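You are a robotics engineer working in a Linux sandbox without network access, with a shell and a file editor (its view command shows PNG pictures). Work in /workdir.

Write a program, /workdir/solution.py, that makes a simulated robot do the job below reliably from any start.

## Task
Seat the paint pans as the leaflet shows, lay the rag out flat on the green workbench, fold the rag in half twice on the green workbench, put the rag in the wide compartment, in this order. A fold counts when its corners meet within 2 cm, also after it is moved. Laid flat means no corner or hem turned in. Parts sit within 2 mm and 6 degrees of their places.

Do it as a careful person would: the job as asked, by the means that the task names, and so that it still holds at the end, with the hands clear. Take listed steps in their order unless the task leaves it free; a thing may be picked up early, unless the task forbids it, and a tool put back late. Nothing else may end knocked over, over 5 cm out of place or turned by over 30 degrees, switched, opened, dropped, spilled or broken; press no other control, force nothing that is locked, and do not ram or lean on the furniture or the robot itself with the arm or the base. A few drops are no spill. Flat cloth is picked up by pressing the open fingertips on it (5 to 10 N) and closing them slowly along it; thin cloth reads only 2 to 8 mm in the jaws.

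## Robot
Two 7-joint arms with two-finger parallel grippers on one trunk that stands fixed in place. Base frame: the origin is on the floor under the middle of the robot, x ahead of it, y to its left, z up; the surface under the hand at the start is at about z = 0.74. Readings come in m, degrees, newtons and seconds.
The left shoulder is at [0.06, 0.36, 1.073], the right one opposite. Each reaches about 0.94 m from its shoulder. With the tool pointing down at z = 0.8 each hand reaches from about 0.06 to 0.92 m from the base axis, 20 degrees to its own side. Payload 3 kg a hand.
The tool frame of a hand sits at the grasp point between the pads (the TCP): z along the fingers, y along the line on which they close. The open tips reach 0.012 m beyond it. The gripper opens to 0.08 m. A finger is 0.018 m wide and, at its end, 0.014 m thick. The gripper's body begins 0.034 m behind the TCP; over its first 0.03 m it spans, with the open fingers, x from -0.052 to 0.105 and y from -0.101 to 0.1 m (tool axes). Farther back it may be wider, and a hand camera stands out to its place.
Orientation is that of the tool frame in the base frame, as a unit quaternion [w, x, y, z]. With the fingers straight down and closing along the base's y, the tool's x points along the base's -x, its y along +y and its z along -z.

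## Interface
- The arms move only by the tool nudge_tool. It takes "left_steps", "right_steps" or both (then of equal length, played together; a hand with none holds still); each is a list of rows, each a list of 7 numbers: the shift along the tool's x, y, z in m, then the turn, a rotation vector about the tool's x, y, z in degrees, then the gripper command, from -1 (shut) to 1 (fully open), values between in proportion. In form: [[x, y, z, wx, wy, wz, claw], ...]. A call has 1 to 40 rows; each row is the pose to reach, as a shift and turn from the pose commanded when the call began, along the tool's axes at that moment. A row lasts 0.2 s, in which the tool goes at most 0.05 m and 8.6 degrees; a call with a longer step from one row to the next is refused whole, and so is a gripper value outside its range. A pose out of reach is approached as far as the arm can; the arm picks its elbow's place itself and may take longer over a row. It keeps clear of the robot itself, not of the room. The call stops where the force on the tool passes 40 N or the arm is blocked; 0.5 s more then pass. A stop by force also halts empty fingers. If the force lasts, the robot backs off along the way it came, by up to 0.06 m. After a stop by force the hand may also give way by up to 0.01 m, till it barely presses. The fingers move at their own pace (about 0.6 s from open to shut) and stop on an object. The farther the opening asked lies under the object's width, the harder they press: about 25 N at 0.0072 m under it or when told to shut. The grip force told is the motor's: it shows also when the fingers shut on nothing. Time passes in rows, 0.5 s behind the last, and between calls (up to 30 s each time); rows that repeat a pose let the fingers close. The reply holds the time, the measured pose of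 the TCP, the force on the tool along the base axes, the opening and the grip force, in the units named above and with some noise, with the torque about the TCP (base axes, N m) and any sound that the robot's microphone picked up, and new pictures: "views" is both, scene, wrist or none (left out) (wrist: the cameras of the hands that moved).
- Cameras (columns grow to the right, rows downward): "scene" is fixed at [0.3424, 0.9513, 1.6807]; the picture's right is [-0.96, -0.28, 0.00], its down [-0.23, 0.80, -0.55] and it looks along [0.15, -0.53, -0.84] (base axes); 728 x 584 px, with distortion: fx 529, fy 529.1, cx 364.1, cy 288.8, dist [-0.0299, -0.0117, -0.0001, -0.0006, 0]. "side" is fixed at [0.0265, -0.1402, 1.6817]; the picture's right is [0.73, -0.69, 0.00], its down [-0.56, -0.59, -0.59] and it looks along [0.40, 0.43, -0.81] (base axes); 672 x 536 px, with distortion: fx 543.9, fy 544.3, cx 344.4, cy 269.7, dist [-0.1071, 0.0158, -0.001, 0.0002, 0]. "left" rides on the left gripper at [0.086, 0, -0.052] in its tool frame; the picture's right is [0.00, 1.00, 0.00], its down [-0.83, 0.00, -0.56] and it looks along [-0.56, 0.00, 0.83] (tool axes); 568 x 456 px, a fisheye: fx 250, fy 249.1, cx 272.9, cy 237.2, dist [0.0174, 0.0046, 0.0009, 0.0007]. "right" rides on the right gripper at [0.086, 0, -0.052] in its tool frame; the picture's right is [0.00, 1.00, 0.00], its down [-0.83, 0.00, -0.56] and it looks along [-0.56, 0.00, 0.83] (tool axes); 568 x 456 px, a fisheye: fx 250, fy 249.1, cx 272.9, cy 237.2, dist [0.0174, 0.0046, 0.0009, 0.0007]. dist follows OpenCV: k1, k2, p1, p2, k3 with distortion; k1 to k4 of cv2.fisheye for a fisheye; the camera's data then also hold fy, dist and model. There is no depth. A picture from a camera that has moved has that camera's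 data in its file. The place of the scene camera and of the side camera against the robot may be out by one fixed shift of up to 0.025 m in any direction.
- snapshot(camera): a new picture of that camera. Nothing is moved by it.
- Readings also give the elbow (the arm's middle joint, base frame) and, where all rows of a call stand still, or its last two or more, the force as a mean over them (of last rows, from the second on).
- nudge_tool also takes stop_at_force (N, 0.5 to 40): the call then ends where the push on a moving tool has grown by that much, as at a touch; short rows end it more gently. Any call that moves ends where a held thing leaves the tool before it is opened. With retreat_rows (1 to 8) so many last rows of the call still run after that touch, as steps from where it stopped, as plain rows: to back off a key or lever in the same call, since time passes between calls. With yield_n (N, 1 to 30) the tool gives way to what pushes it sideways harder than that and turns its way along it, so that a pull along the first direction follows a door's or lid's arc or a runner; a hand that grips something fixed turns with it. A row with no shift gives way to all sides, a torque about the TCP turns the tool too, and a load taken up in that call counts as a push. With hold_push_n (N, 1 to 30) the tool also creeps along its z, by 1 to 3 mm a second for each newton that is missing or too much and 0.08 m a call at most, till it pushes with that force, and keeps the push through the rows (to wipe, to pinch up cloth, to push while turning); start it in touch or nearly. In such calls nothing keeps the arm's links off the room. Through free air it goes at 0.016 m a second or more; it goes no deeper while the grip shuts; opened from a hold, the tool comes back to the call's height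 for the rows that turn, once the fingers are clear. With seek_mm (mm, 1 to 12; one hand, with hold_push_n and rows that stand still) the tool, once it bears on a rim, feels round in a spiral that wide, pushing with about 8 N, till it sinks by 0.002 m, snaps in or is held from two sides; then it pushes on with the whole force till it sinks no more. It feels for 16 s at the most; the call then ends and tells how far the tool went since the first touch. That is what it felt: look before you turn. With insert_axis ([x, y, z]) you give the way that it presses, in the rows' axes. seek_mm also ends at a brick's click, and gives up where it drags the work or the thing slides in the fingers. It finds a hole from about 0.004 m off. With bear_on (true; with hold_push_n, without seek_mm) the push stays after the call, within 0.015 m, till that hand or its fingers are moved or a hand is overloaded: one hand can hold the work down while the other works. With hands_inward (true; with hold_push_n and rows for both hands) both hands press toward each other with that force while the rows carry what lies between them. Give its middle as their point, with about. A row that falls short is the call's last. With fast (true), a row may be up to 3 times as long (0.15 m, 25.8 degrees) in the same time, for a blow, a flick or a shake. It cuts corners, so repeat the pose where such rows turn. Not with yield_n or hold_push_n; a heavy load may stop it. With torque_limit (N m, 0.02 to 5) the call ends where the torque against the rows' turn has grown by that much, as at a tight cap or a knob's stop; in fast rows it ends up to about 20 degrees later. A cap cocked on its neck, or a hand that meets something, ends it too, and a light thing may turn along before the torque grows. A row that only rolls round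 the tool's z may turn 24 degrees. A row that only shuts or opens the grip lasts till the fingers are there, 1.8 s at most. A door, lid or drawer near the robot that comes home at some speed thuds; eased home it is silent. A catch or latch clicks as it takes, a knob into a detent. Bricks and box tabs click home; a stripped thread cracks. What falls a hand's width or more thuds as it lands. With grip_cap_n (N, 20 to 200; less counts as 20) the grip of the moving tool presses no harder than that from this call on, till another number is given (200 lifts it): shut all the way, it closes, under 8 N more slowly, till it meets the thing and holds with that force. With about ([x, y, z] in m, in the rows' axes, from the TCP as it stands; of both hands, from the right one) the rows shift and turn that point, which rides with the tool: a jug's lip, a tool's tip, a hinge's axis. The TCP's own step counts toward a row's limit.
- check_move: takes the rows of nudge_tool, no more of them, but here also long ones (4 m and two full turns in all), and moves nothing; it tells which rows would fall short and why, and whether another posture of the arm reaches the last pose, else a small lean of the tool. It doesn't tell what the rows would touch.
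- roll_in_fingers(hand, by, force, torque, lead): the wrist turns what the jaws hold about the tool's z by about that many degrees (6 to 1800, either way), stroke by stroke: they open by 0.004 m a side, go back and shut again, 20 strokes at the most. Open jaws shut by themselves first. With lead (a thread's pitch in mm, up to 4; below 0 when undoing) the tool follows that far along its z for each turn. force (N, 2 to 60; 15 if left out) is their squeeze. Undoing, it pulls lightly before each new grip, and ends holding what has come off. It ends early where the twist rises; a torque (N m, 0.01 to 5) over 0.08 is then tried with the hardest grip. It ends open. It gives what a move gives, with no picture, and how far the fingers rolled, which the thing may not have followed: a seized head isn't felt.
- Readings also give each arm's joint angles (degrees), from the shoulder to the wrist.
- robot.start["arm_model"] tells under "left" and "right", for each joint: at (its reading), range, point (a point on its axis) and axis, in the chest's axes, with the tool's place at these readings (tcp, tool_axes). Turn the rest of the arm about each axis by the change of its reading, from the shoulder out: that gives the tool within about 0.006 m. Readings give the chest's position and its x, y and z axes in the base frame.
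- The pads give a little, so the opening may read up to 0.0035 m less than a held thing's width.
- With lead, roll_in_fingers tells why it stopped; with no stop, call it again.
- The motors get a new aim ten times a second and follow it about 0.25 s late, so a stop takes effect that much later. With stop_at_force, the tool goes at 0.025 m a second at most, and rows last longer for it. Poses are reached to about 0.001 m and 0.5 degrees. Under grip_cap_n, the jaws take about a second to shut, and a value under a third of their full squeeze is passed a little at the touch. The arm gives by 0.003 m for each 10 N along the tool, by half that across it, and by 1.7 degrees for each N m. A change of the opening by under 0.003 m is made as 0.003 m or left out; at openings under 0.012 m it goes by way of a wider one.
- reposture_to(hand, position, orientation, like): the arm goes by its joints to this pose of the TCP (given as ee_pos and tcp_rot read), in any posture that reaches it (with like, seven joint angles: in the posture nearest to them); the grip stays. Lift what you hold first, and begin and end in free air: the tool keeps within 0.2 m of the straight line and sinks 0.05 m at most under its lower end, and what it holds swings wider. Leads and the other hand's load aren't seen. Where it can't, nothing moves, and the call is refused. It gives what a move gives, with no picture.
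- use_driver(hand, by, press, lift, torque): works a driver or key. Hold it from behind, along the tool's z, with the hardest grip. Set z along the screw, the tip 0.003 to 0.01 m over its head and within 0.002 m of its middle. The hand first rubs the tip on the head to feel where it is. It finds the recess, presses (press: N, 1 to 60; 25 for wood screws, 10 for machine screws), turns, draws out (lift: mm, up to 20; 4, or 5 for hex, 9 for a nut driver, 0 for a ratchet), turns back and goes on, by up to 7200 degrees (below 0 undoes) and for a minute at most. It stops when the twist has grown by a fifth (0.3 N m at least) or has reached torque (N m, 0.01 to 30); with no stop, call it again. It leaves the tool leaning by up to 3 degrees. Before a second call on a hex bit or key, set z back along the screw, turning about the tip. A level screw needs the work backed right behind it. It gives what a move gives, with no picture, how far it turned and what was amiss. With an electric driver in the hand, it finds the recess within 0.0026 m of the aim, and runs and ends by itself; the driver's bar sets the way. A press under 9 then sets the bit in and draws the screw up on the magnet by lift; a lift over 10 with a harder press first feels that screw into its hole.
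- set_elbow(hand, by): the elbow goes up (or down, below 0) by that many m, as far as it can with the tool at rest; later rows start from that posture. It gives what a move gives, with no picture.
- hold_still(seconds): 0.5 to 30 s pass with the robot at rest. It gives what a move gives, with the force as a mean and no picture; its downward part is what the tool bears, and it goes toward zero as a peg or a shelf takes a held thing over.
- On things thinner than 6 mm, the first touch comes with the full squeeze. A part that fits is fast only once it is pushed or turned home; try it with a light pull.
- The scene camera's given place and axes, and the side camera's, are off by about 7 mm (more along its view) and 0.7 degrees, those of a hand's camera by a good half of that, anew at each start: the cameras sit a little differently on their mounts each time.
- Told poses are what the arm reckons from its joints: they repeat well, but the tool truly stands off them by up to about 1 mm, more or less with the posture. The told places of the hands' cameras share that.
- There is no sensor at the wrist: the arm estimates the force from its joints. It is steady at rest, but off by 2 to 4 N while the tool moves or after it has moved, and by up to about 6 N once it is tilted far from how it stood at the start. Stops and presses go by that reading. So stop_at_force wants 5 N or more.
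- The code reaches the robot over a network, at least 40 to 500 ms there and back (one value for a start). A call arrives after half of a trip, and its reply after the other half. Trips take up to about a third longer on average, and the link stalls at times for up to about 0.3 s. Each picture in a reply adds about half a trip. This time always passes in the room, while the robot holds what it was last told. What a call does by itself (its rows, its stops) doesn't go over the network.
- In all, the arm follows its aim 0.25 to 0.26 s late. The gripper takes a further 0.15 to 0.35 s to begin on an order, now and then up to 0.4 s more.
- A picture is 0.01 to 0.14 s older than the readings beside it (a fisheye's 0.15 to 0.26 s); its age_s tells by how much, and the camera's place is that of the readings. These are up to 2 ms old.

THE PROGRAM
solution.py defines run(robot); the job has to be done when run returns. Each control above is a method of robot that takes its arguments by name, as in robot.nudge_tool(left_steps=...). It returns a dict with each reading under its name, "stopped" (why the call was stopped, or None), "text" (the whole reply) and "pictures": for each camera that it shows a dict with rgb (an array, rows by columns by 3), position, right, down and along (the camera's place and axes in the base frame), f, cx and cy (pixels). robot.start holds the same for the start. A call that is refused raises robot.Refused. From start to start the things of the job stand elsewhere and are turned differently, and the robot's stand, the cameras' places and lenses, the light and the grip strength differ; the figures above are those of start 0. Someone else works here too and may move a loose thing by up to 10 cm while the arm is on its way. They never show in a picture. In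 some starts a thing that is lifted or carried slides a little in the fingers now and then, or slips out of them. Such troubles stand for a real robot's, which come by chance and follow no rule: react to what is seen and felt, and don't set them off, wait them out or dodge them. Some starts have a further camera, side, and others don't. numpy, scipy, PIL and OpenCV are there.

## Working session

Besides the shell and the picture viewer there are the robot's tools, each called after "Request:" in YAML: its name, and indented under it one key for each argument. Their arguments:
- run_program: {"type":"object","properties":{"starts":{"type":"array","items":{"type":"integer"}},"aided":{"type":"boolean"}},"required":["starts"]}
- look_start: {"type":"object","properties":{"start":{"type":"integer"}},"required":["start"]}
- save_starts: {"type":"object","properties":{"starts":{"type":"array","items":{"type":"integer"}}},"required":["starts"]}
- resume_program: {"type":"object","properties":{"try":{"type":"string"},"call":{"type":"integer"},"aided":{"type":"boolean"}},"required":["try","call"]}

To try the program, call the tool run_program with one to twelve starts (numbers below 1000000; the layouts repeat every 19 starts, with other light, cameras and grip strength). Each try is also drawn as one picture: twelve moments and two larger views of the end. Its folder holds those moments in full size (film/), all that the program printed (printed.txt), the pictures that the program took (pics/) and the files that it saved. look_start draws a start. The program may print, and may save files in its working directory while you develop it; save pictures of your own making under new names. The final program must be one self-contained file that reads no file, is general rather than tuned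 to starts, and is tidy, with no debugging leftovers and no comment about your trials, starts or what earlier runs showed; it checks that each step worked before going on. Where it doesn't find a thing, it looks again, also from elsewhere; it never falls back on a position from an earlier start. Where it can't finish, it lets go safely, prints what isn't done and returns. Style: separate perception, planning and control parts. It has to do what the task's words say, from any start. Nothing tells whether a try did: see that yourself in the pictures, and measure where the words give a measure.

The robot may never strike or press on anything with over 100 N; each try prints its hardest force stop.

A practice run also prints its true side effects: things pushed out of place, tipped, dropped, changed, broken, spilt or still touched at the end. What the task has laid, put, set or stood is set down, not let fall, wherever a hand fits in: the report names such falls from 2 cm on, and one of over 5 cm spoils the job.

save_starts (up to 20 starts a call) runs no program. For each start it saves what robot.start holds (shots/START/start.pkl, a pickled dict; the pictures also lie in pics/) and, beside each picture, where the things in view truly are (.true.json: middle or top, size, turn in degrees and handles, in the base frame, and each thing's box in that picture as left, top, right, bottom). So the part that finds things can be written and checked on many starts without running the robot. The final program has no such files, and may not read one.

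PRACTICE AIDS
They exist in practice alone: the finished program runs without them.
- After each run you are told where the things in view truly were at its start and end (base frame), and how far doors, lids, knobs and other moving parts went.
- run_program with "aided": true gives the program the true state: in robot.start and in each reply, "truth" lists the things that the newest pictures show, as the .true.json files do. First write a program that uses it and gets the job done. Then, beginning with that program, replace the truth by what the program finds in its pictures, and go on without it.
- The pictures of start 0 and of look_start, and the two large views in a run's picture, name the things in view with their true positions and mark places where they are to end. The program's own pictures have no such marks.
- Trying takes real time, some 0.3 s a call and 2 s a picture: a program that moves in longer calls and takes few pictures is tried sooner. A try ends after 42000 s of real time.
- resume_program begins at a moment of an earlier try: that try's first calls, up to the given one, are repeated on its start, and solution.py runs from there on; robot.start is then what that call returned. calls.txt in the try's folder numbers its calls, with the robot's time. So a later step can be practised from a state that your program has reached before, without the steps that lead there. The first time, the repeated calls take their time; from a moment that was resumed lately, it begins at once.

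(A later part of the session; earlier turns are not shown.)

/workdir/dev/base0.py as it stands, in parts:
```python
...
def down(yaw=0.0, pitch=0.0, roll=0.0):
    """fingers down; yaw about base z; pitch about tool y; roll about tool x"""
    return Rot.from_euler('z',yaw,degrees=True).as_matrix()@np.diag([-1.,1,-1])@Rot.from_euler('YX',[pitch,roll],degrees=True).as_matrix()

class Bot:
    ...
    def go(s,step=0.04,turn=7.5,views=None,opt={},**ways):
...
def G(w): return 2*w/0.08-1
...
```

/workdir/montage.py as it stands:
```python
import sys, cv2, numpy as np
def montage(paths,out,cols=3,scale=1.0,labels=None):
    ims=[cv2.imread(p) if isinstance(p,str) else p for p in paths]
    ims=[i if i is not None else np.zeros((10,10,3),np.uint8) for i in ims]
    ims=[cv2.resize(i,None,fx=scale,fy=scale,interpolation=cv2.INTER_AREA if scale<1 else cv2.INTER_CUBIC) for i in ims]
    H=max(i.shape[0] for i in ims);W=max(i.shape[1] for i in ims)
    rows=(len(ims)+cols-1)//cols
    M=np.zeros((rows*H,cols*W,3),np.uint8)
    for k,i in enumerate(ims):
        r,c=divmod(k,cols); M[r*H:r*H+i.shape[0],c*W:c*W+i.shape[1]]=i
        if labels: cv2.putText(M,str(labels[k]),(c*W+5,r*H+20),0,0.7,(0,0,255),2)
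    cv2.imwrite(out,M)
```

View /workdir/v/a.png

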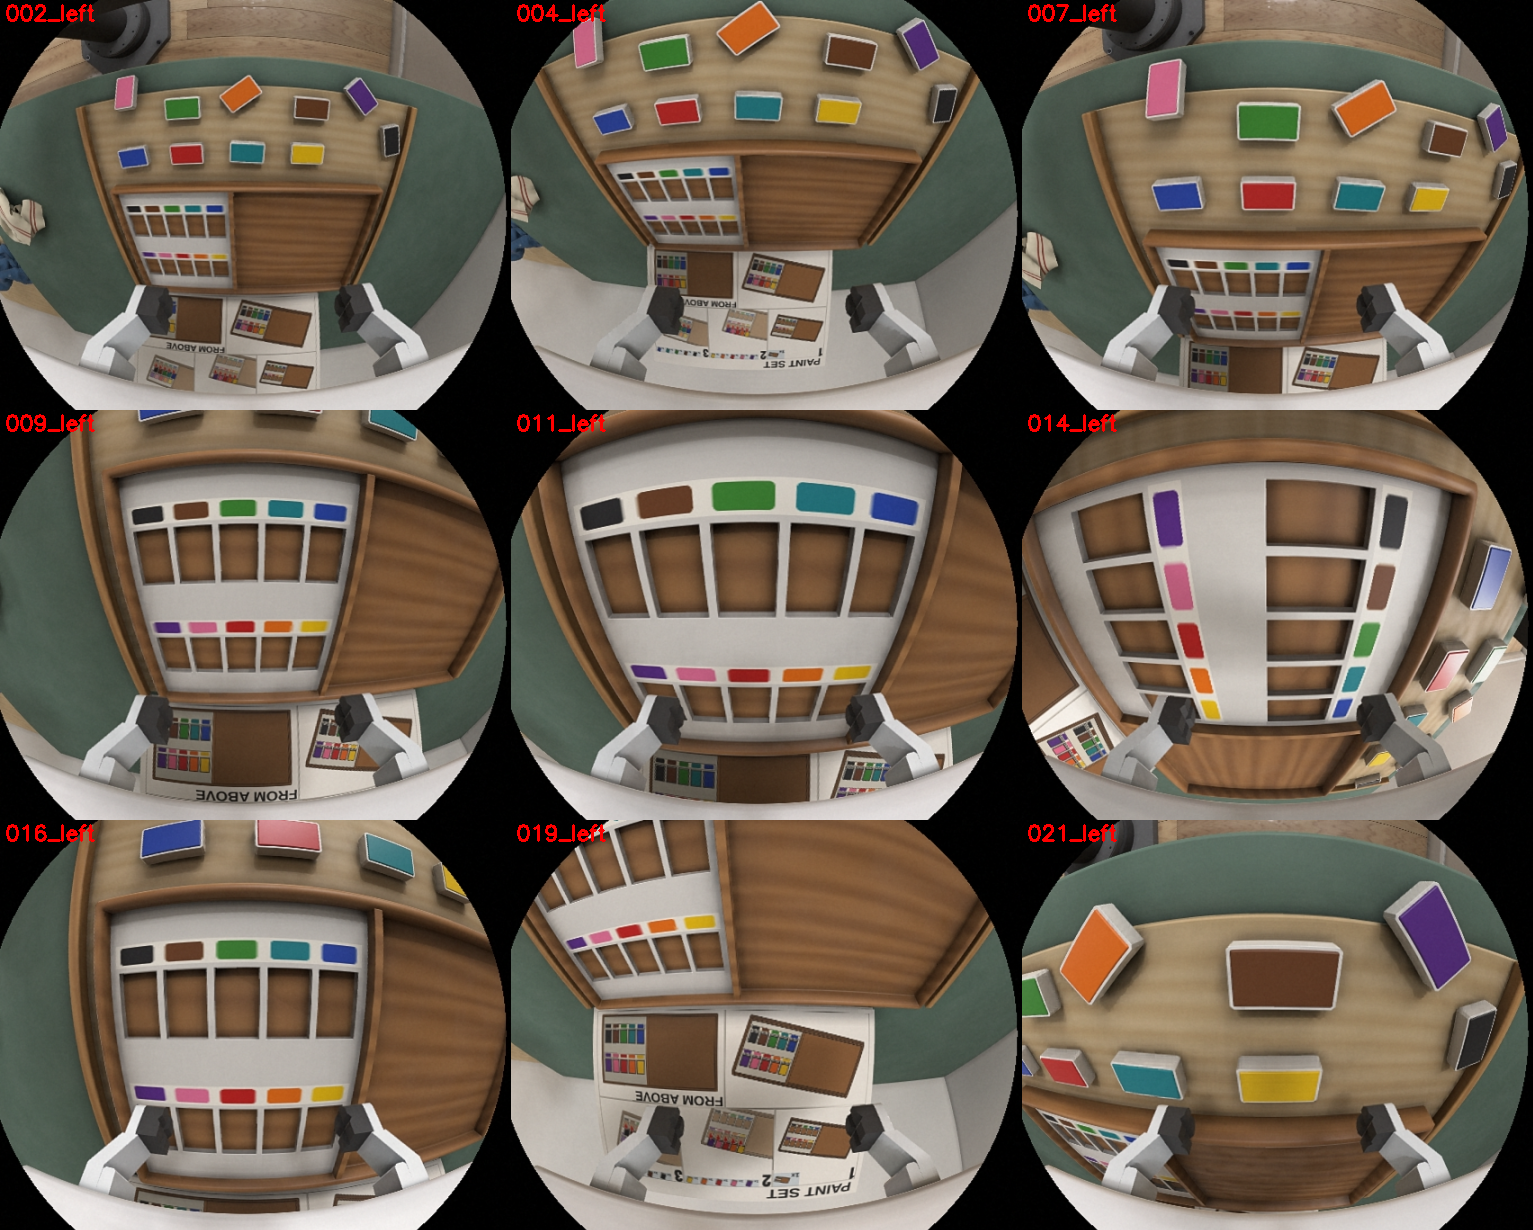

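```bash
mkdir -p /workdir/dev && cd /workdir && cat > dev/cam0.py <<'E'
import numpy as np, cv2, pickle
from scipy.spatial.transform import Rotation as Rot
def quat_R(q): return Rot.from_quat([q[1],q[2],q[3],q[0]]).as_matrix()
class View:
    def __init__(s,pic,fix=None):
        s.rgb=np.asarray(pic['rgb']); s.pic=pic
        s.R0=np.array([pic['right'],pic['down'],pic['along']],float).T
        u,_,vt=np.linalg.svd(s.R0); s.R0=u@vt
        s.p0=np.array(pic['position'],float)
        s.f=np.array([pic['f'],pic.get('fy',pic['f'])]); s.c=np.array([pic['cx'],pic['cy']])
        s.k=np.array(pic.get('dist',[0]*5),float); s.fish=pic.get('model')=='fisheye'
        s.set(np.zeros(6) if fix is None else fix)
    def set(s,fix):
        s.p=s.p0+s.R0@fix[:3]; s.R=s.R0@Rot.from_rotvec(fix[3:]).as_matrix()
    def project(s,P):
        q=(np.asarray(P,float)-s.p)@s.R
        x,y,z=q[...,0],q[...,1],q[...,2]; k=s.k
        if s.fish:
            r=np.hypot(x,y)+1e-12; t=np.arctan2(r,z); t2=t*t
            d=t*(1+t2*(k[0]+t2*(k[1]+t2*(k[2]+t2*k[3]))))/r
            uv=np.stack([x*d,y*d],-1)
        else:
            x=x/z;y=y/z;r2=x*x+y*y; d=1+r2*(k[0]+r2*(k[1]+r2*k[4]))
            uv=np.stack([x*d+2*k[2]*x*y+k[3]*(r2+2*x*x),y*d+k[2]*(r2+2*y*y)+2*k[3]*x*y],-1)
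        return uv*s.f+s.c
    def rays(s,uv):
        m=(np.asarray(uv,float)-s.c)/s.f; k=s.k
        if s.fish:
            d=np.linalg.norm(m,axis=-1)+1e-12; t=d.copy()
            for _ in range(8):
                t2=t*t; t=d/(1+t2*(k[0]+t2*(k[1]+t2*(k[2]+t2*k[3]))))
            q=np.concatenate([m*(np.sin(t)/d)[...,None],np.cos(t)[...,None]],-1)
        else:
            n=m.copy()
            for _ in range(10):
                r2=(n*n).sum(-1,keepdims=True); n=m/(1+r2*(k[0]+r2*(k[1]+r2*k[4])))
            q=np.concatenate([n,np.ones_like(n[...,:1])],-1); q/=np.linalg.norm(q,axis=-1,keepdims=True)
        return q@s.R.T
    def on_plane(s,uv,z):
        d=s.rays(uv); return s.p+d*((z-s.p[2])/d[...,2])[...,None]
    def top(s,x0,x1,y0,y1,z,res):
        X,Y=np.meshgrid(np.arange(x0,x1,res),np.arange(y0,y1,res),indexing='ij')
        uv=s.project(np.stack([X,Y,np.full_like(X,z)],-1)).astype(np.float32)
        return cv2.remap(s.rgb,uv[...,0],uv[...,1],cv2.INTER_CUBIC)
def load(f):
    d=pickle.load(open(f,'rb')); v=View(d['pic']); v.d=d; return v
E
cat runs/002_start1/pics/009_left.json; cat > /tmp/t.py <<'E'
import sys; sys.path.insert(0,'dev'); sys.path.insert(0,'.')
from cam0 import *
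from montage import montage
V=[load(f'runs/002_start1/s{i:03d}.pkl') for i in (4,5,6,7)]
for v in V:
    l=v.d['last']; R=quat_R(l['left_tcp_rot']); print(R.T@(v.p0-l['left_ee_pos']), np.round(R.T@v.R0,4).T.tolist())
ims=[v.top(.44,.72,.32,.56,.762,.0004)[...,::-1].copy() for v in V]
montage(ims,'v/a.png',2,1)
E
python /tmp/t.py
```

```text
{"position": [0.4839, 0.4391, 0.931], "right": [0.004, 1.0, 0.0075], "down": [0.8281, -0.0076, 0.5604], "along": [0.5605, 0.0039, -0.8281], "f": 250.0, "cx": 272.9, "cy": 237.2, "fy": 249.1, "dist": [0.0174, 0.0046, 0.0009, 0.0007], "model": "fisheye", "age_s": 0.253}[ 0.08660278 -0.00053906 -0.05058585] [[-0.0, 1.0, 0.0005], [-0.8248, 0.0003, -0.5655], [-0.5655, -0.0004, 0.8248]]
[ 0.08609598 -0.00065964 -0.05141457] [[0.0019, 1.0, 0.0021], [-0.8256, 0.0027, -0.5642], [-0.5642, -0.0007, 0.8256]]
[ 0.08658957 -0.00079869 -0.05131304] [[0.0001, 1.0, 0.0021], [-0.8271, 0.0013, -0.5621], [-0.5621, -0.0017, 0.8271]]
[ 8.51861877e-02 -5.97093094e-06 -5.17487525e-02] [[-0.0027, 1.0, 0.0008], [-0.8253, -0.0018, -0.5647], [-0.5647, -0.0022, 0.8253]]
```

View /workdir/v/a.png

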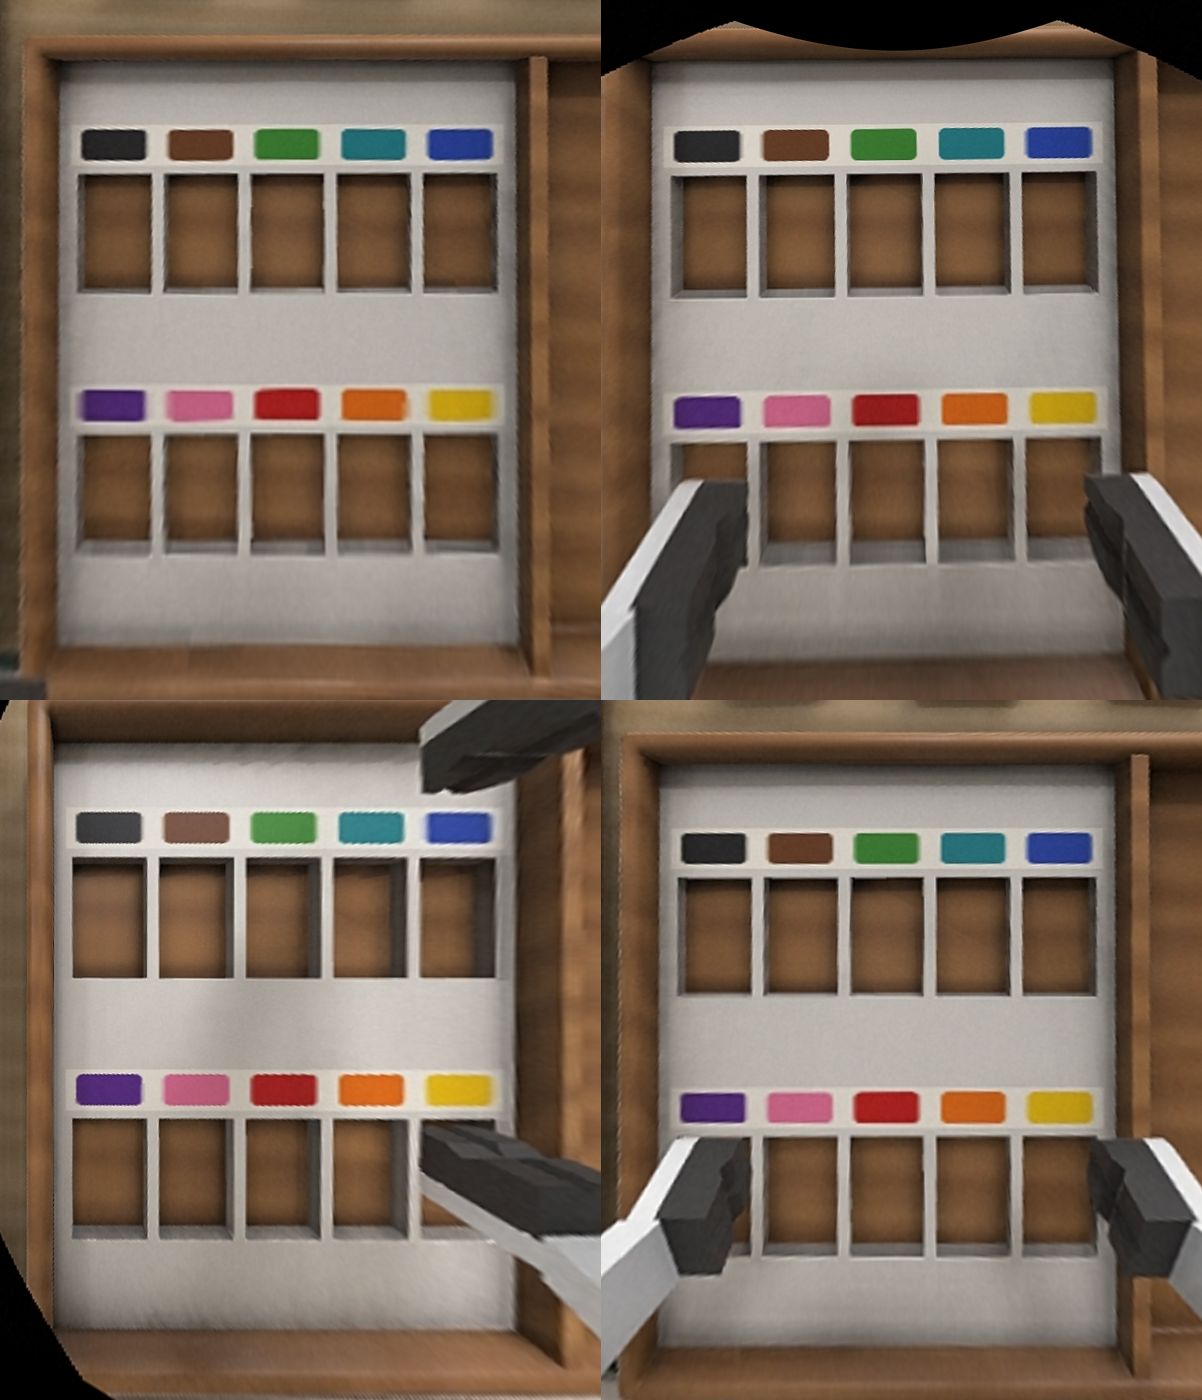

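```bash
cd /workdir && cat > /tmp/t.py <<'E'
import sys; sys.path.insert(0,'dev'); sys.path.insert(0,'.')
from cam0 import *
from montage import montage
from scipy.optimize import least_squares
V=[load(f'runs/002_start1/s{i:03d}.pkl') for i in (1,3,4,5,6,7,8)]
P=np.array([[.498+.104*r,.365+.0347*c,.762] for r in (0,1) for c in range(5)])
def meas(v,p,res=.00025):
    x0,y0=p[0]-.0095,p[1]-.017
    im=v.top(x0,p[0]+.0095,y0,p[1]+.017,p[2],res).astype(float)
    c=np.median(im[28:48,48:88].reshape(-1,3),0)
    edge=np.concatenate([im[:3].reshape(-1,3),im[-3:].reshape(-1,3),im[:,:3].reshape(-1,3),im[:,-3:].reshape(-1,3)]); w=np.median(edge,0)
    g=im.mean(2); t=(g-w.mean())/(c.mean()-w.mean())
    m=(t>.5).astype(np.uint8); n,l=cv2.connectedComponents(m); k=l[38,68]
    if k==0: return None
    m=l==k
    if m[0].any() or m[-1].any() or m[:,0].any() or m[:,-1].any(): return None
    i,j=np.nonzero(m); a=m.sum()*res*res*1e6
    return v.project([x0+i.mean()*res,y0+j.mean()*res,p[2]]),a
fix=np.zeros(6)
for it in range(4):
    obs=[]
    for a,v in enumerate(V):
        v.set(fix)
        for k,p in enumerate(P):
            m=meas(v,p)
            if m is not None and 280<m[1]<380: obs.append((a,k,m[0],m[1]))
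    def res(x):
        for v in V: v.set(x[:6])
        Q=x[6:].reshape(-1,3)
        return np.concatenate([V[a].project(Q[k])-uv for a,k,uv,_ in obs]+[x[:3]/.004*.2,x[3:6]/.007*.2])
    r=least_squares(res,np.r_[fix,P.ravel()],x_scale=1e-3,loss='soft_l1',f_scale=.3)
    fix=r.x[:6]; P=r.x[6:].reshape(-1,3); print(len(obs),np.round(fix[:3]*1e3,2),np.round(np.degrees(fix[3:]),3),np.sqrt(np.mean(r.fun**2)))
print(np.round(P*1e3,2))
e=r.fun[:-6].reshape(-1,2)
for a in range(len(V)):
    s=[i for i,o in enumerate(obs) if o[0]==a]; print(a,len(s),np.round(e[s].mean(0),2),np.round(e[s].std(0),2),np.mean([obs[i][3] for i in s]))
C=np.linalg.inv(r.jac.T@r.jac)*0.25**2; print(np.round(np.sqrt(np.diag(C))[:9]*1e3,2))
np.save('/tmp/fix.npy',fix)
for v in V: v.set(fix)
ims=[v.top(.44,.72,.32,.56,P[:,2].mean(),.0004)[...,::-1].copy() for v in V[2:6]]
montage(ims,'v/a.png',2,1)
E
python /tmp/t.py
```

```text
46 [ 2.67 -5.2   4.05] [-0.018 -0.694 -0.155] 0.6421465565248374
46 [ 3.13 -4.63  4.1 ] [-0.017 -0.768 -0.17 ] 0.6203925199164925
46 [ 3.4 -4.8  4.1] [-0.006 -0.775 -0.17 ] 0.6326199425149354
46 [ 3.28 -4.68  4.09] [-0.019 -0.771 -0.168] 0.6254210578547988
[[496.04 367.16 760.28]
 [496.07 401.51 760.34]
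 [495.99 435.31 759.23]
 [495.92 469.32 758.57]
 [495.91 503.74 757.94]
 [597.16 367.62 761.8 ]
 [597.71 401.44 760.54]
 [597.44 435.43 760.27]
 [597.53 469.4  759.82]
 [597.69 503.8  759.28]]
0 4 [ 2.31 -1.14] [0.05 0.33] 294.671875
1 7 [-0.07  0.28] [0.24 0.22] 297.38392857142856
2 10 [-0.3   0.12] [0.46 0.34] 296.075
3 10 [ 0.23 -0.11] [0.32 0.47] 299.20625
4 0 [nan nan] [nan nan] nan
5 10 [-0.12 -0.01] [0.14 0.07] 296.7375
6 5 [-0.03 -0.  ] [0.1  0.47] 293.3875
[5.29 0.65 0.24 1.13 1.07 0.99 0.62 5.29 0.53]/tmp/t.py:12: RuntimeWarning: divide by zero encountered in divide
  g=im.mean(2); t=(g-w.mean())/(c.mean()-w.mean())
/tmp/t.py:12: RuntimeWarning: invalid value encountered in divide
  g=im.mean(2); t=(g-w.mean())/(c.mean()-w.mean())
/tmp/t.py:36: RuntimeWarning: Mean of empty slice.
  s=[i for i,o in enumerate(obs) if o[0]==a]; print(a,len(s),np.round(e[s].mean(0),2),np.round(e[s].std(0),2),np.mean([obs[i][3] for i in s]))
numpy/_core/_methods.py:136: RuntimeWarning: invalid value encountered in divide
  ret = um.true_divide(
numpy/_core/_methods.py:222: RuntimeWarning: Degrees of freedom <= 0 for slice
  ret = _var(a, axis=axis, dtype=dtype, out=out, ddof=ddof,
numpy/_core/_methods.py:180: RuntimeWarning: invalid value encountered in divide
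  arrmean = um.true_divide(arrmean, div, out=arrmean,
numpy/_core/_methods.py:211: RuntimeWarning: invalid value encountered in divide
  ret = um.true_divide(
numpy/_core/fromnumeric.py:3860: RuntimeWarning: Mean of empty slice.
  return _methods._mean(a, axis=axis, dtype=dtype,
numpy/_core/_methods.py:144: RuntimeWarning: invalid value encountered in scalar divide
  ret = ret.dtype.type(ret / rcount)
```

```bash
cd /workdir && cat > dev/e3.py <<'E'
def eye(target,R,d):
    """TCP position so that the hand camera's axis meets target at distance d"""
    return np.array(target)-R@(np.array([0.086,0,-0.052])+d*np.array([-0.563,0,0.826]))
def run(robot):
    b=Bot(robot); h='left'
    T={}
    for t in robot.start['truth']: T[t['name']]=t
    bx=np.array(T['paint board']['centre']); bx[2]=0; off=bx-[0.515,0.548,0]
    def see(p,R,g=1,via=[]):
        b.go(left=via+[(p,R,g),(None,None,None,3)],views='wrist',step=0.045,turn=8.2)
        print(b.last['clock'],b.last['left_ee_pos'],b.last['left_tcp_rot'],b.last['left_joint angles'])
    b.go(right=[([0.45,-0.15,1.0],down(0))])
    see(np.array([.40,.55,1.0])+off,down(0,10))
    for y in (.42,.55,.68): 
        R=down(0,20); see(eye(np.array([.385,y,.76])+off,R,0.19),R)
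    C=np.array([.56,.4355,.761])+off
    for yaw,pitch in [(0,-10),(0,20),(-90,0),(-90,28),(90,28),(90,0)]:
        R=down(yaw,pitch); see(eye(C,R,0.175),R,via=[(C+[-.02,0,.13],down(0))] if (yaw,pitch)==(90,28) else [])
    for name in ['pink','orange','black']:
        if name+' paint pan' not in T: continue
        t=T[name+' paint pan']; yaw=(t['yaw']+90)%180-90
        c=np.array(t['centre'])+[0,0,.007]
        R=down(yaw,20); see(eye(c,R,0.13),R,via=[(c+[0,0,.12],)])
        R=down(yaw,0); see(c+[0,0,.04],R,G(0.06))
        b.go(left=[(c+[0,0,.12],)])
E
cat dev/base0.py dev/e3.py > solution.py
python - <<'E'
import json,glob,numpy as np
for s in range(19):
    T={}
    for f in glob.glob(f'shots/{s}/pics/*.true.json'):
        for t in json.load(open(f))['things']: T[t['name']]=t
    b=np.array(T['paint board']['centre'])[:2]-[.515,.548]
    print(s,np.round(b,3),T['green workbench']['top'][2],' '.join(f"{n[:3]}({t['centre'][0]-b[0]:.3f},{t['centre'][1]-b[1]:.3f},{t['yaw']:.0f}{',T%d'%t['tilt'] if t['tilt'] else ''}{',LOW' if t['centre'][2]<.749 else ''})" for n,t in T.items() if 'pan' in n and (abs(t['yaw'])>12 or t['tilt'] or t['centre'][2]<.755)))
E
```

```text
Traceback (most recent call last):
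  File "<stdin>", line 6, in <module>
KeyError: 'paint board'
```

Request:
run_program:
  starts: [1,6,12]
  aided: true

```text
start 1: the program crashed; ended at 33 s after 14 calls; force stops 0; side effects: none; picture: runs/018_start1/film.png
truly, at the start (base frame, m): yellow paint pan middle [0.408, 0.63, 0.756], turned 1.0 degrees; orange paint pan middle [0.33, 0.54, 0.756], turned 36.0 degrees; red paint pan middle [0.408, 0.466, 0.756], turned 0.0 degrees; pink paint pan middle [0.315, 0.387, 0.755], turned 90.0 degrees; purple paint pan middle [0.321, 0.699, 0.756], turned -43.0 degrees; blue paint pan middle [0.408, 0.384, 0.756], turned 3.0 degrees; teal paint pan middle [0.408, 0.548, 0.756], turned -3.0 degrees; green paint pan middle [0.345, 0.466, 0.756], turned -1.0 degrees; brown paint pan middle [0.345, 0.63, 0.756], turned 0.0 degrees; black paint pan middle [0.377, 0.76, 0.756], turned 108.0 degrees; rag middle [0.515, 0.011, 0.767], its own corners [[0.563, 0.024, 0.741], [0.497, 0.104, 0.741], [0.566, 0.063, 0.797], [0.497, -0.11, 0.741]], 21% lying open; green workbench top [0.707, 0.518, 0.74], turned 90.0 degrees; wide compartment top [0.577, 0.641, 0.755], turned 90.0 degrees; paint board middle [0.515, 0.548, 0.75], turned -90.0 degrees; sketch box middle [0.577, 0.548, 0.761], turned -90.0 degrees
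truly, at the end (base frame, m): yellow paint pan middle [0.408, 0.63, 0.756], turned 1.0 degrees; orange paint pan middle [0.33, 0.54, 0.756], turned 36.0 degrees; red paint pan middle [0.408, 0.466, 0.756], turned 0.0 degrees; pink paint pan middle [0.315, 0.387, 0.755], turned 90.0 degrees; purple paint pan middle [0.321, 0.699, 0.756], turned -43.0 degrees; blue paint pan middle [0.408, 0.384, 0.756], turned 3.0 degrees; teal paint pan middle [0.408, 0.548, 0.756], turned -3.0 degrees; green paint pan middle [0.345, 0.466, 0.756], turned -1.0 degrees; brown paint pan middle [0.345, 0.63, 0.756], turned 0.0 degrees; black paint pan middle [0.377, 0.76, 0.756], turned 108.0 degrees; rag middle [0.515, 0.011, 0.767], its own corners [[0.563, 0.024, 0.741], [0.497, 0.104, 0.741], [0.566, 0.063, 0.797], [0.497, -0.11, 0.741]], 21% lying open; green workbench top [0.707, 0.518, 0.74], turned 90.0 degrees; wide compartment top [0.577, 0.641, 0.755], turned 90.0 degrees; paint board middle [0.515, 0.548, 0.75], turned -90.0 degrees; sketch box middle [0.577, 0.548, 0.761], turned -90.0 degrees; blue t-shirt middle [0.765, -0.329, 0.735], its own corners (two of the hem, then the upper outer ends) [[0.77, -0.248, 0.702], [0.788, -0.324, 0.701], [0.667, -0.345, 0.701], [0.838, -0.268, 0.703]], the middle of its top edge [0.712, -0.421, 0.702], 17% lying open
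3.5 [0.4001, 0.5492, 0.9997] [-0.087, -0.002, 0.996, 0.0] [-31.8, -17.1, 4.5, 146.8, -3.9, 59.3, -25.3]
5.8 [0.4009, 0.4203, 0.8659] [-0.173, 0.0, 0.985, 0.0] [-23.5, -0.7, 14.7, 152.5, -3.8, 47.9, -5.8]
7.7 [0.4011, 0.5508, 0.8661] [-0.175, 0.003, 0.985, 0.0] [-31.5, 4.8, 5.1, 145.3, -12.4, 48.7, -16.9]
9.5 [0.4014, 0.6798, 0.8656] [-0.175, -0.001, 0.985, 0.001] [-37.7, 14.0, -1.8, 132.1, -15.9, 50.7, -27.5]
12.2 [0.532, 0.435, 0.851] [0.089, -0.001, 0.996, -0.003] [-25.0, 11.2, 14.6, 148.1, -3.3, 11.1, -7.6]
14.3 [0.5792, 0.4358, 0.8523] [-0.174, -0.001, 0.985, 0.001] [-18.3, 25.4, 11.3, 116.3, -8.7, 59.0, -1.3]
18.0 [0.5604, 0.4485, 0.8543] [-0.003, 0.708, 0.706, 0.002] [-35.9, 16.6, 24.5, 135.6, -14.6, 29.8, -89.6]
20.1 [0.5601, 0.4027, 0.8483] [-0.168, 0.687, 0.686, 0.17] [-12.7, 17.5, 13.2, 133.1, -51.2, 42.2, -47.6]
26.8 [0.5598, 0.4685, 0.8487] [0.171, 0.687, -0.685, 0.17] [-27.3, 20.6, 8.8, 127.3, 32.6, 46.9, 45.7]
28.9 [0.5602, 0.4227, 0.8539] [0.0, 0.708, -0.706, 0.002] [-6.5, 14.5, -0.6, 136.9, 0.6, 28.4, 82.4]
Traceback (most recent call last):
  File "solution.py", line 203, in run
    R=down(yaw,20); see(eye(c,R,0.13),R,via=[(c+[0,0,.12],)])
                    ~~~^^^^^^^^^^^^^^^^^^^^^^^^^^^^^^^^^^^^^^
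  File "solution.py", line 190, in see
    b.go(left=via+[(p,R,g),(None,None,None,3)],views='wrist',step=0.045,turn=8.2)
    ~~~~^^^^^^^^^^^^^^^^^^^^^^^^^^^^^^^^^^^^^^^^^^^^^^^^^^^^^^^^^^^^^^^^^^^^^^^^^
  File "solution.py", line 39, in go
    s.last=s.r.nudge_tool(**kw,**opt)
           ~~~~~~~~~~~~~~^^^^^^^^^^^^
Refused: row 1 steps farther than a row can; nothing moved

start 6: the program ran to its end; ended at 57 s after 21 calls; force stops 0; side effects: none; picture: runs/018_start6/film.png
truly, at the start (base frame, m): yellow paint pan middle [0.408, 0.652, 0.756], turned -118.0 degrees; orange paint pan middle [0.345, 0.572, 0.756], turned -91.0 degrees; red paint pan middle [0.408, 0.466, 0.756], turned 0.0 degrees; pink paint pan middle [0.345, 0.384, 0.756], turned 2.0 degrees; purple paint pan middle [0.333, 0.75, 0.756], turned 93.0 degrees; blue paint pan middle [0.408, 0.384, 0.756], turned 3.0 degrees; teal paint pan middle [0.408, 0.548, 0.756], turned -3.0 degrees; green paint pan middle [0.307, 0.502, 0.753], turned -48.0 degrees; brown paint pan middle [0.342, 0.646, 0.756], turned 174.0 degrees; black paint pan middle [0.408, 0.712, 0.756], turned -2.0 degrees; rag middle [0.539, 0.048, 0.765], its own corners [[0.583, 0.067, 0.741], [0.523, 0.141, 0.741], [0.597, 0.085, 0.788], [0.565, -0.075, 0.742]], 20% lying open; green workbench top [0.707, 0.518, 0.74], turned 90.0 degrees; wide compartment top [0.577, 0.641, 0.755], turned 90.0 degrees; paint board middle [0.515, 0.548, 0.75], turned -90.0 degrees; sketch box middle [0.577, 0.548, 0.761], turned -90.0 degrees
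truly, at the end (base frame, m): yellow paint pan middle [0.408, 0.652, 0.756], turned -118.0 degrees; orange paint pan middle [0.345, 0.572, 0.756], turned -91.0 degrees; red paint pan middle [0.408, 0.466, 0.756], turned 0.0 degrees; pink paint pan middle [0.345, 0.384, 0.756], turned 2.0 degrees; purple paint pan middle [0.333, 0.75, 0.756], turned 93.0 degrees; blue paint pan middle [0.408, 0.384, 0.756], turned 3.0 degrees; teal paint pan middle [0.408, 0.548, 0.756], turned -3.0 degrees; green paint pan middle [0.307, 0.502, 0.753], turned -48.0 degrees; brown paint pan middle [0.342, 0.646, 0.756], turned 174.0 degrees; black paint pan middle [0.408, 0.712, 0.756], turned -2.0 degrees; rag middle [0.539, 0.048, 0.765], its own corners [[0.583, 0.067, 0.741], [0.523, 0.141, 0.741], [0.597, 0.085, 0.788], [0.565, -0.075, 0.742]], 20% lying open; green workbench top [0.707, 0.518, 0.74], turned 90.0 degrees; wide compartment top [0.577, 0.641, 0.755], turned 90.0 degrees; paint board middle [0.515, 0.548, 0.75], turned -90.0 degrees; sketch box middle [0.577, 0.548, 0.761], turned -90.0 degrees; blue t-shirt middle [0.765, -0.329, 0.735], its own corners (two of the hem, then the upper outer ends) [[0.77, -0.248, 0.702], [0.788, -0.324, 0.701], [0.667, -0.345, 0.701], [0.838, -0.268, 0.703]], the middle of its top edge [0.712, -0.421, 0.702], 17% lying open
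3.8 [0.3999, 0.5502, 1.0004] [-0.086, 0.0, 0.996, -0.001] [-22.6, -17.2, -4.8, 146.7, -6.8, 59.5, -23.2]
6.2 [0.401, 0.4199, 0.8657] [-0.173, 0.001, 0.985, 0.003] [-14.0, -0.6, 5.2, 152.5, -4.4, 47.8, -5.5]
8.2 [0.4004, 0.5508, 0.8652] [-0.176, -0.002, 0.984, 0.0] [-22.4, 5.0, -3.9, 145.3, -11.2, 48.7, -17.3]
10.3 [0.4013, 0.6797, 0.865] [-0.174, 0.0, 0.985, -0.002] [-29.5, 14.3, -10.1, 132.1, -12.8, 50.2, -29.9]
13.1 [0.5319, 0.435, 0.8508] [0.086, -0.001, 0.996, 0.0] [-14.1, 10.8, 5.1, 147.9, 3.3, 11.6, -12.3]
15.3 [0.5796, 0.4355, 0.8527] [-0.17, 0.001, 0.986, -0.001] [-9.3, 24.7, 1.8, 116.8, -3.8, 58.0, -5.2]
19.1 [0.5604, 0.4483, 0.8532] [-0.001, 0.707, 0.707, -0.001] [-26.1, 15.7, 15.3, 135.8, -8.4, 29.3, -94.1]
21.4 [0.5594, 0.4031, 0.8485] [-0.172, 0.686, 0.686, 0.172] [-2.9, 17.0, 3.5, 133.4, -48.2, 40.8, -49.2]
28.3 [0.5604, 0.4682, 0.8487] [-0.169, -0.686, 0.687, -0.169] [-18.8, 20.4, 0.2, 126.9, 36.0, 48.3, 43.3]
30.6 [0.5596, 0.423, 0.8528] [-0.001, -0.707, 0.708, -0.001] [1.7, 14.9, -8.4, 136.7, 4.7, 28.7, 79.3]
36.0 [0.3761, 0.3848, 0.8111] [-0.174, -0.018, 0.985, -0.002] [90.8, -34.2, -105.5, 153.7, -48.4, 51.7, 33.0]
38.4 [0.3541, 0.3839, 0.8053] [-0.051, -0.018, 0.999, -0.001] [89.4, -10.9, -105.5, 167.9, -39.3, 19.0, 24.6]
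44.6 [0.3452, 0.6023, 0.8099] [-0.127, -0.69, 0.703, -0.121] [62.1, -30.6, -115.7, 149.4, -26.7, 37.2, 60.4]
46.6 [0.3451, 0.572, 0.803] [-0.001, -0.702, 0.712, 0.001] [83.0, -14.3, -130.7, 159.9, -45.6, 15.3, 85.2]
53.2 [0.4386, 0.7103, 0.8109] [-0.17, 0.017, 0.985, 0.004] [87.3, -45.2, -124.0, 118.5, -55.9, 66.3, -4.1]
55.3 [0.4085, 0.7123, 0.8035] [0.0, 0.018, 1.0, -0.001] [70.0, -43.9, -120.5, 132.2, -63.4, 41.8, -5.3]

start 12: the program crashed; ended at 0 s after 0 calls; force stops 0; side effects: none; picture: runs/018_start12/film.png
truly, at the start (base frame, m): yellow paint pan middle [0.351, 0.723, 0.756], turned -44.0 degrees; orange paint pan middle [0.295, 0.648, 0.756], turned 3.0 degrees; red paint pan middle [0.358, 0.566, 0.756], turned 0.0 degrees; pink paint pan middle [0.295, 0.484, 0.756], turned 2.0 degrees; purple paint pan middle [0.254, 0.855, 0.747], turned 180.0 degrees; blue paint pan middle [0.373, 0.497, 0.756], turned 12.0 degrees; teal paint pan middle [0.356, 0.619, 0.756], turned -99.0 degrees; green paint pan middle [0.295, 0.566, 0.756], turned -1.0 degrees; brown paint pan middle [0.261, 0.717, 0.753], turned 37.0 degrees; black paint pan middle [0.328, 0.861, 0.756], turned 180.0 degrees; rag middle [0.463, 0.134, 0.766], its own corners [[0.511, 0.163, 0.745], [0.444, 0.236, 0.741], [0.508, 0.188, 0.777], [0.481, 0.026, 0.741]], 19% lying open; green workbench top [0.657, 0.618, 0.74], turned 90.0 degrees; wide compartment top [0.527, 0.741, 0.755], turned 90.0 degrees; blue t-shirt middle [0.715, -0.229, 0.735], its own corners (two of the hem, then the upper outer ends) [[0.72, -0.148, 0.702], [0.738, -0.224, 0.701], [0.617, -0.245, 0.701], [0.788, -0.168, 0.703]], the middle of its top edge [0.662, -0.321, 0.702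], 17% lying open
truly, at the end (base frame, m): yellow paint pan middle [0.351, 0.723, 0.756], turned -44.0 degrees; orange paint pan middle [0.295, 0.648, 0.756], turned 3.0 degrees; red paint pan middle [0.358, 0.566, 0.756], turned 0.0 degrees; pink paint pan middle [0.295, 0.484, 0.756], turned 2.0 degrees; purple paint pan middle [0.254, 0.855, 0.747], turned 180.0 degrees; blue paint pan middle [0.373, 0.497, 0.756], turned 12.0 degrees; teal paint pan middle [0.356, 0.619, 0.756], turned -99.0 degrees; green paint pan middle [0.295, 0.566, 0.756], turned -1.0 degrees; brown paint pan middle [0.261, 0.717, 0.753], turned 37.0 degrees; black paint pan middle [0.328, 0.861, 0.756], turned 180.0 degrees; rag middle [0.463, 0.134, 0.766], its own corners [[0.511, 0.163, 0.745], [0.444, 0.236, 0.741], [0.508, 0.188, 0.777], [0.481, 0.026, 0.741]], 19% lying open; green workbench top [0.657, 0.618, 0.74], turned 90.0 degrees; wide compartment top [0.527, 0.741, 0.755], turned 90.0 degrees; blue t-shirt middle [0.715, -0.229, 0.735], its own corners (two of the hem, then the upper outer ends) [[0.72, -0.148, 0.702], [0.738, -0.224, 0.701], [0.617, -0.245, 0.701], [0.788, -0.168, 0.703]], the middle of its top edge [0.662, -0.321, 0.702], 17% lying open
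Traceback (most recent call last):
  File "solution.py", line 188, in run
    bx=np.array(T['paint board']['centre']); bx[2]=0; off=bx-[0.515,0.548,0]
                ~^^^^^^^^^^^^^^^
KeyError: 'paint board'
```

```bash
cd /workdir && cat > show.py <<'E'
import sys,glob
from montage import *
# show.py RUN[:START] a b cols scale
k=sys.argv[1].split(':'); d=sorted(glob.glob(f'runs/{int(k[0]):03d}_start{k[1] if len(k)>1 else "*"}'))[0]
a=int(sys.argv[2]) if len(sys.argv)>2 else 0; b=int(sys.argv[3]) if len(sys.argv)>3 else 999
cols=int(sys.argv[4]) if len(sys.argv)>4 else 4; sc=float(sys.argv[5]) if len(sys.argv)>5 else 0.7
f=sorted(glob.glob(d+'/pics/*.png')); f=[x for x in f if '/000_' not in x]
print(len(f)); f=f[a:b]
montage(f,'v/a.png',cols,sc,[x.split('/')[-1][:-4] for x in f])
E
python show.py 18:6 0 16 4 0.75; ls runs/018_start6/pics | head -50 | tr '\n' ' '
python - <<'E'
import json,glob,numpy as np
for s in range(19):
    T={}
    for f in glob.glob(f'shots/{s}/pics/*.true.json'):
        for t in json.load(open(f))['things']: T[t['name']]=t
    b=np.array(T['green workbench']['top'])[:2]-[.707,.518]
    print(s,np.round(b,3),T['green workbench']['top'][2],' '.join(f"{n[:3]}({t['centre'][0]-b[0]:.3f},{t['centre'][1]-b[1]:.3f},{t['yaw']:.0f}{',T%d'%t['tilt'] if t['tilt'] else ''}{',LOW' if t['centre'][2]<.749 else ''})" for n,t in T.items() if 'pan' in n and (abs(t['yaw'])>12 or t['tilt'] or t['centre'][2]<.755)))
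E
```

```text
16
000_left.json 000_left.png 000_right.json 000_right.png 000_scene.json 000_scene.png 000_side.json 000_side.png 002_left.json 002_left.png 003_left.json 003_left.png 005_left.json 005_left.png 006_left.json 006_left.png 007_left.json 007_left.png 009_left.json 009_left.png 010_left.json 010_left.png 012_left.json 012_left.png 015_left.json 015_left.png 016_left.json 016_left.png 017_left.json 017_left.png 019_left.json 019_left.png 021_left.json 021_left.png 023_left.json 023_left.png 025_left.json 025_left.png 027_left.json 027_left.png 0 [0. 0.] 0.74 pur(0.328,0.757,31) blu(0.397,0.383,150) gre(0.321,0.486,91) bro(0.306,0.652,-179,T21)
1 [0. 0.] 0.74 ora(0.330,0.540,36) pin(0.315,0.387,90,T22) pur(0.321,0.699,-43) bla(0.377,0.760,108)
2 [0. 0.] 0.74 ora(0.317,0.537,-81,T22) red(0.415,0.492,101) pin(0.312,0.392,-71,T17) pur(0.308,0.742,-102,T15) gre(0.323,0.456,42) bro(0.321,0.612,-33)
3 [-0.05  0.  ] 0.74 ora(0.311,0.528,137,T17) pin(0.308,0.408,-179,T24) blu(0.369,0.380,-174) tea(0.396,0.535,19) bro(0.334,0.591,123)
4 [0. 0.] 0.74 ora(0.306,0.555,-150,T15) pur(0.343,0.740,60) gre(0.323,0.480,124) bro(0.324,0.663,-89)
5 [0.  0.1] 0.74 pin(0.307,0.389,128,T15) pur(0.335,0.751,-179) bro(0.311,0.663,-22,T20) bla(0.409,0.759,-35)
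6 [0. 0.] 0.74 yel(0.408,0.652,-118) ora(0.345,0.572,-91) pur(0.333,0.750,93) gre(0.307,0.502,-48,T15) bro(0.342,0.646,174)
7 [0. 0.] 0.74 yel(0.404,0.643,103) ora(0.351,0.557,-175) pur(0.323,0.745,81) bro(0.314,0.685,-35,T21) bla(0.336,0.614,-92)
8 [-0.05 -0.05] 0.74 yel(0.410,0.658,86) pur(0.311,0.692,108,T17) tea(0.412,0.531,106) gre(0.323,0.469,75) bro(0.322,0.617,-100) bla(0.344,0.759,-126)
9 [-0.05  0.05] 0.74 ora(0.401,0.711,-89) pur(0.311,0.756,-17,T22) tea(0.393,0.567,-92) gre(0.344,0.450,37) bla(0.408,0.767,-84)
10 [0. 0.] 0.74 ora(0.308,0.547,-102,T15) red(0.408,0.495,73) pur(0.322,0.702,107) tea(0.414,0.562,133) gre(0.329,0.480,100) bro(0.326,0.618,142) bla(0.379,0.737,177)
11 [0. 0.] 0.74 yel(0.416,0.613,-150) ora(0.329,0.762,90) tea(0.400,0.536,23) bro(0.311,0.554,61,T17) bla(0.356,0.628,-94)
12 [-0.05  0.1 ] 0.74 yel(0.401,0.623,-44) pur(0.304,0.755,180,LOW) tea(0.406,0.519,-99) bro(0.311,0.617,37,T18) bla(0.378,0.761,180)
13 [-0.05  0.05] 0.74 pur(0.344,0.766,74) tea(0.415,0.532,50) gre(0.331,0.466,75) bro(0.299,0.592,-179,LOW)
14 [-0.05  0.1 ] 0.74 yel(0.401,0.610,91) ora(0.343,0.687,-102) red(0.408,0.477,90) pur(0.309,0.760,108,T16) gre(0.308,0.467,57,T15) bla(0.418,0.730,96)
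15 [0. 0.] 0.74 yel(0.405,0.650,143) pur(0.312,0.725,-93,T19) tea(0.408,0.580,-31) gre(0.306,0.457,-164,T26)
16 [0.  0.1] 0.74 ora(0.309,0.529,67,T16) pur(0.343,0.725,126) blu(0.411,0.407,82) bro(0.361,0.591,176)
17 [0.05 0.05] 0.74 pin(0.315,0.389,68,T19) pur(0.355,0.745,77) gre(0.310,0.469,180,T27) bro(0.311,0.655,-27,T19)
18 [-0.05  0.05] 0.74 pur(0.311,0.757,-10,T25) gre(0.341,0.480,87) bro(0.353,0.657,-21) bla(0.381,0.757,47)
```

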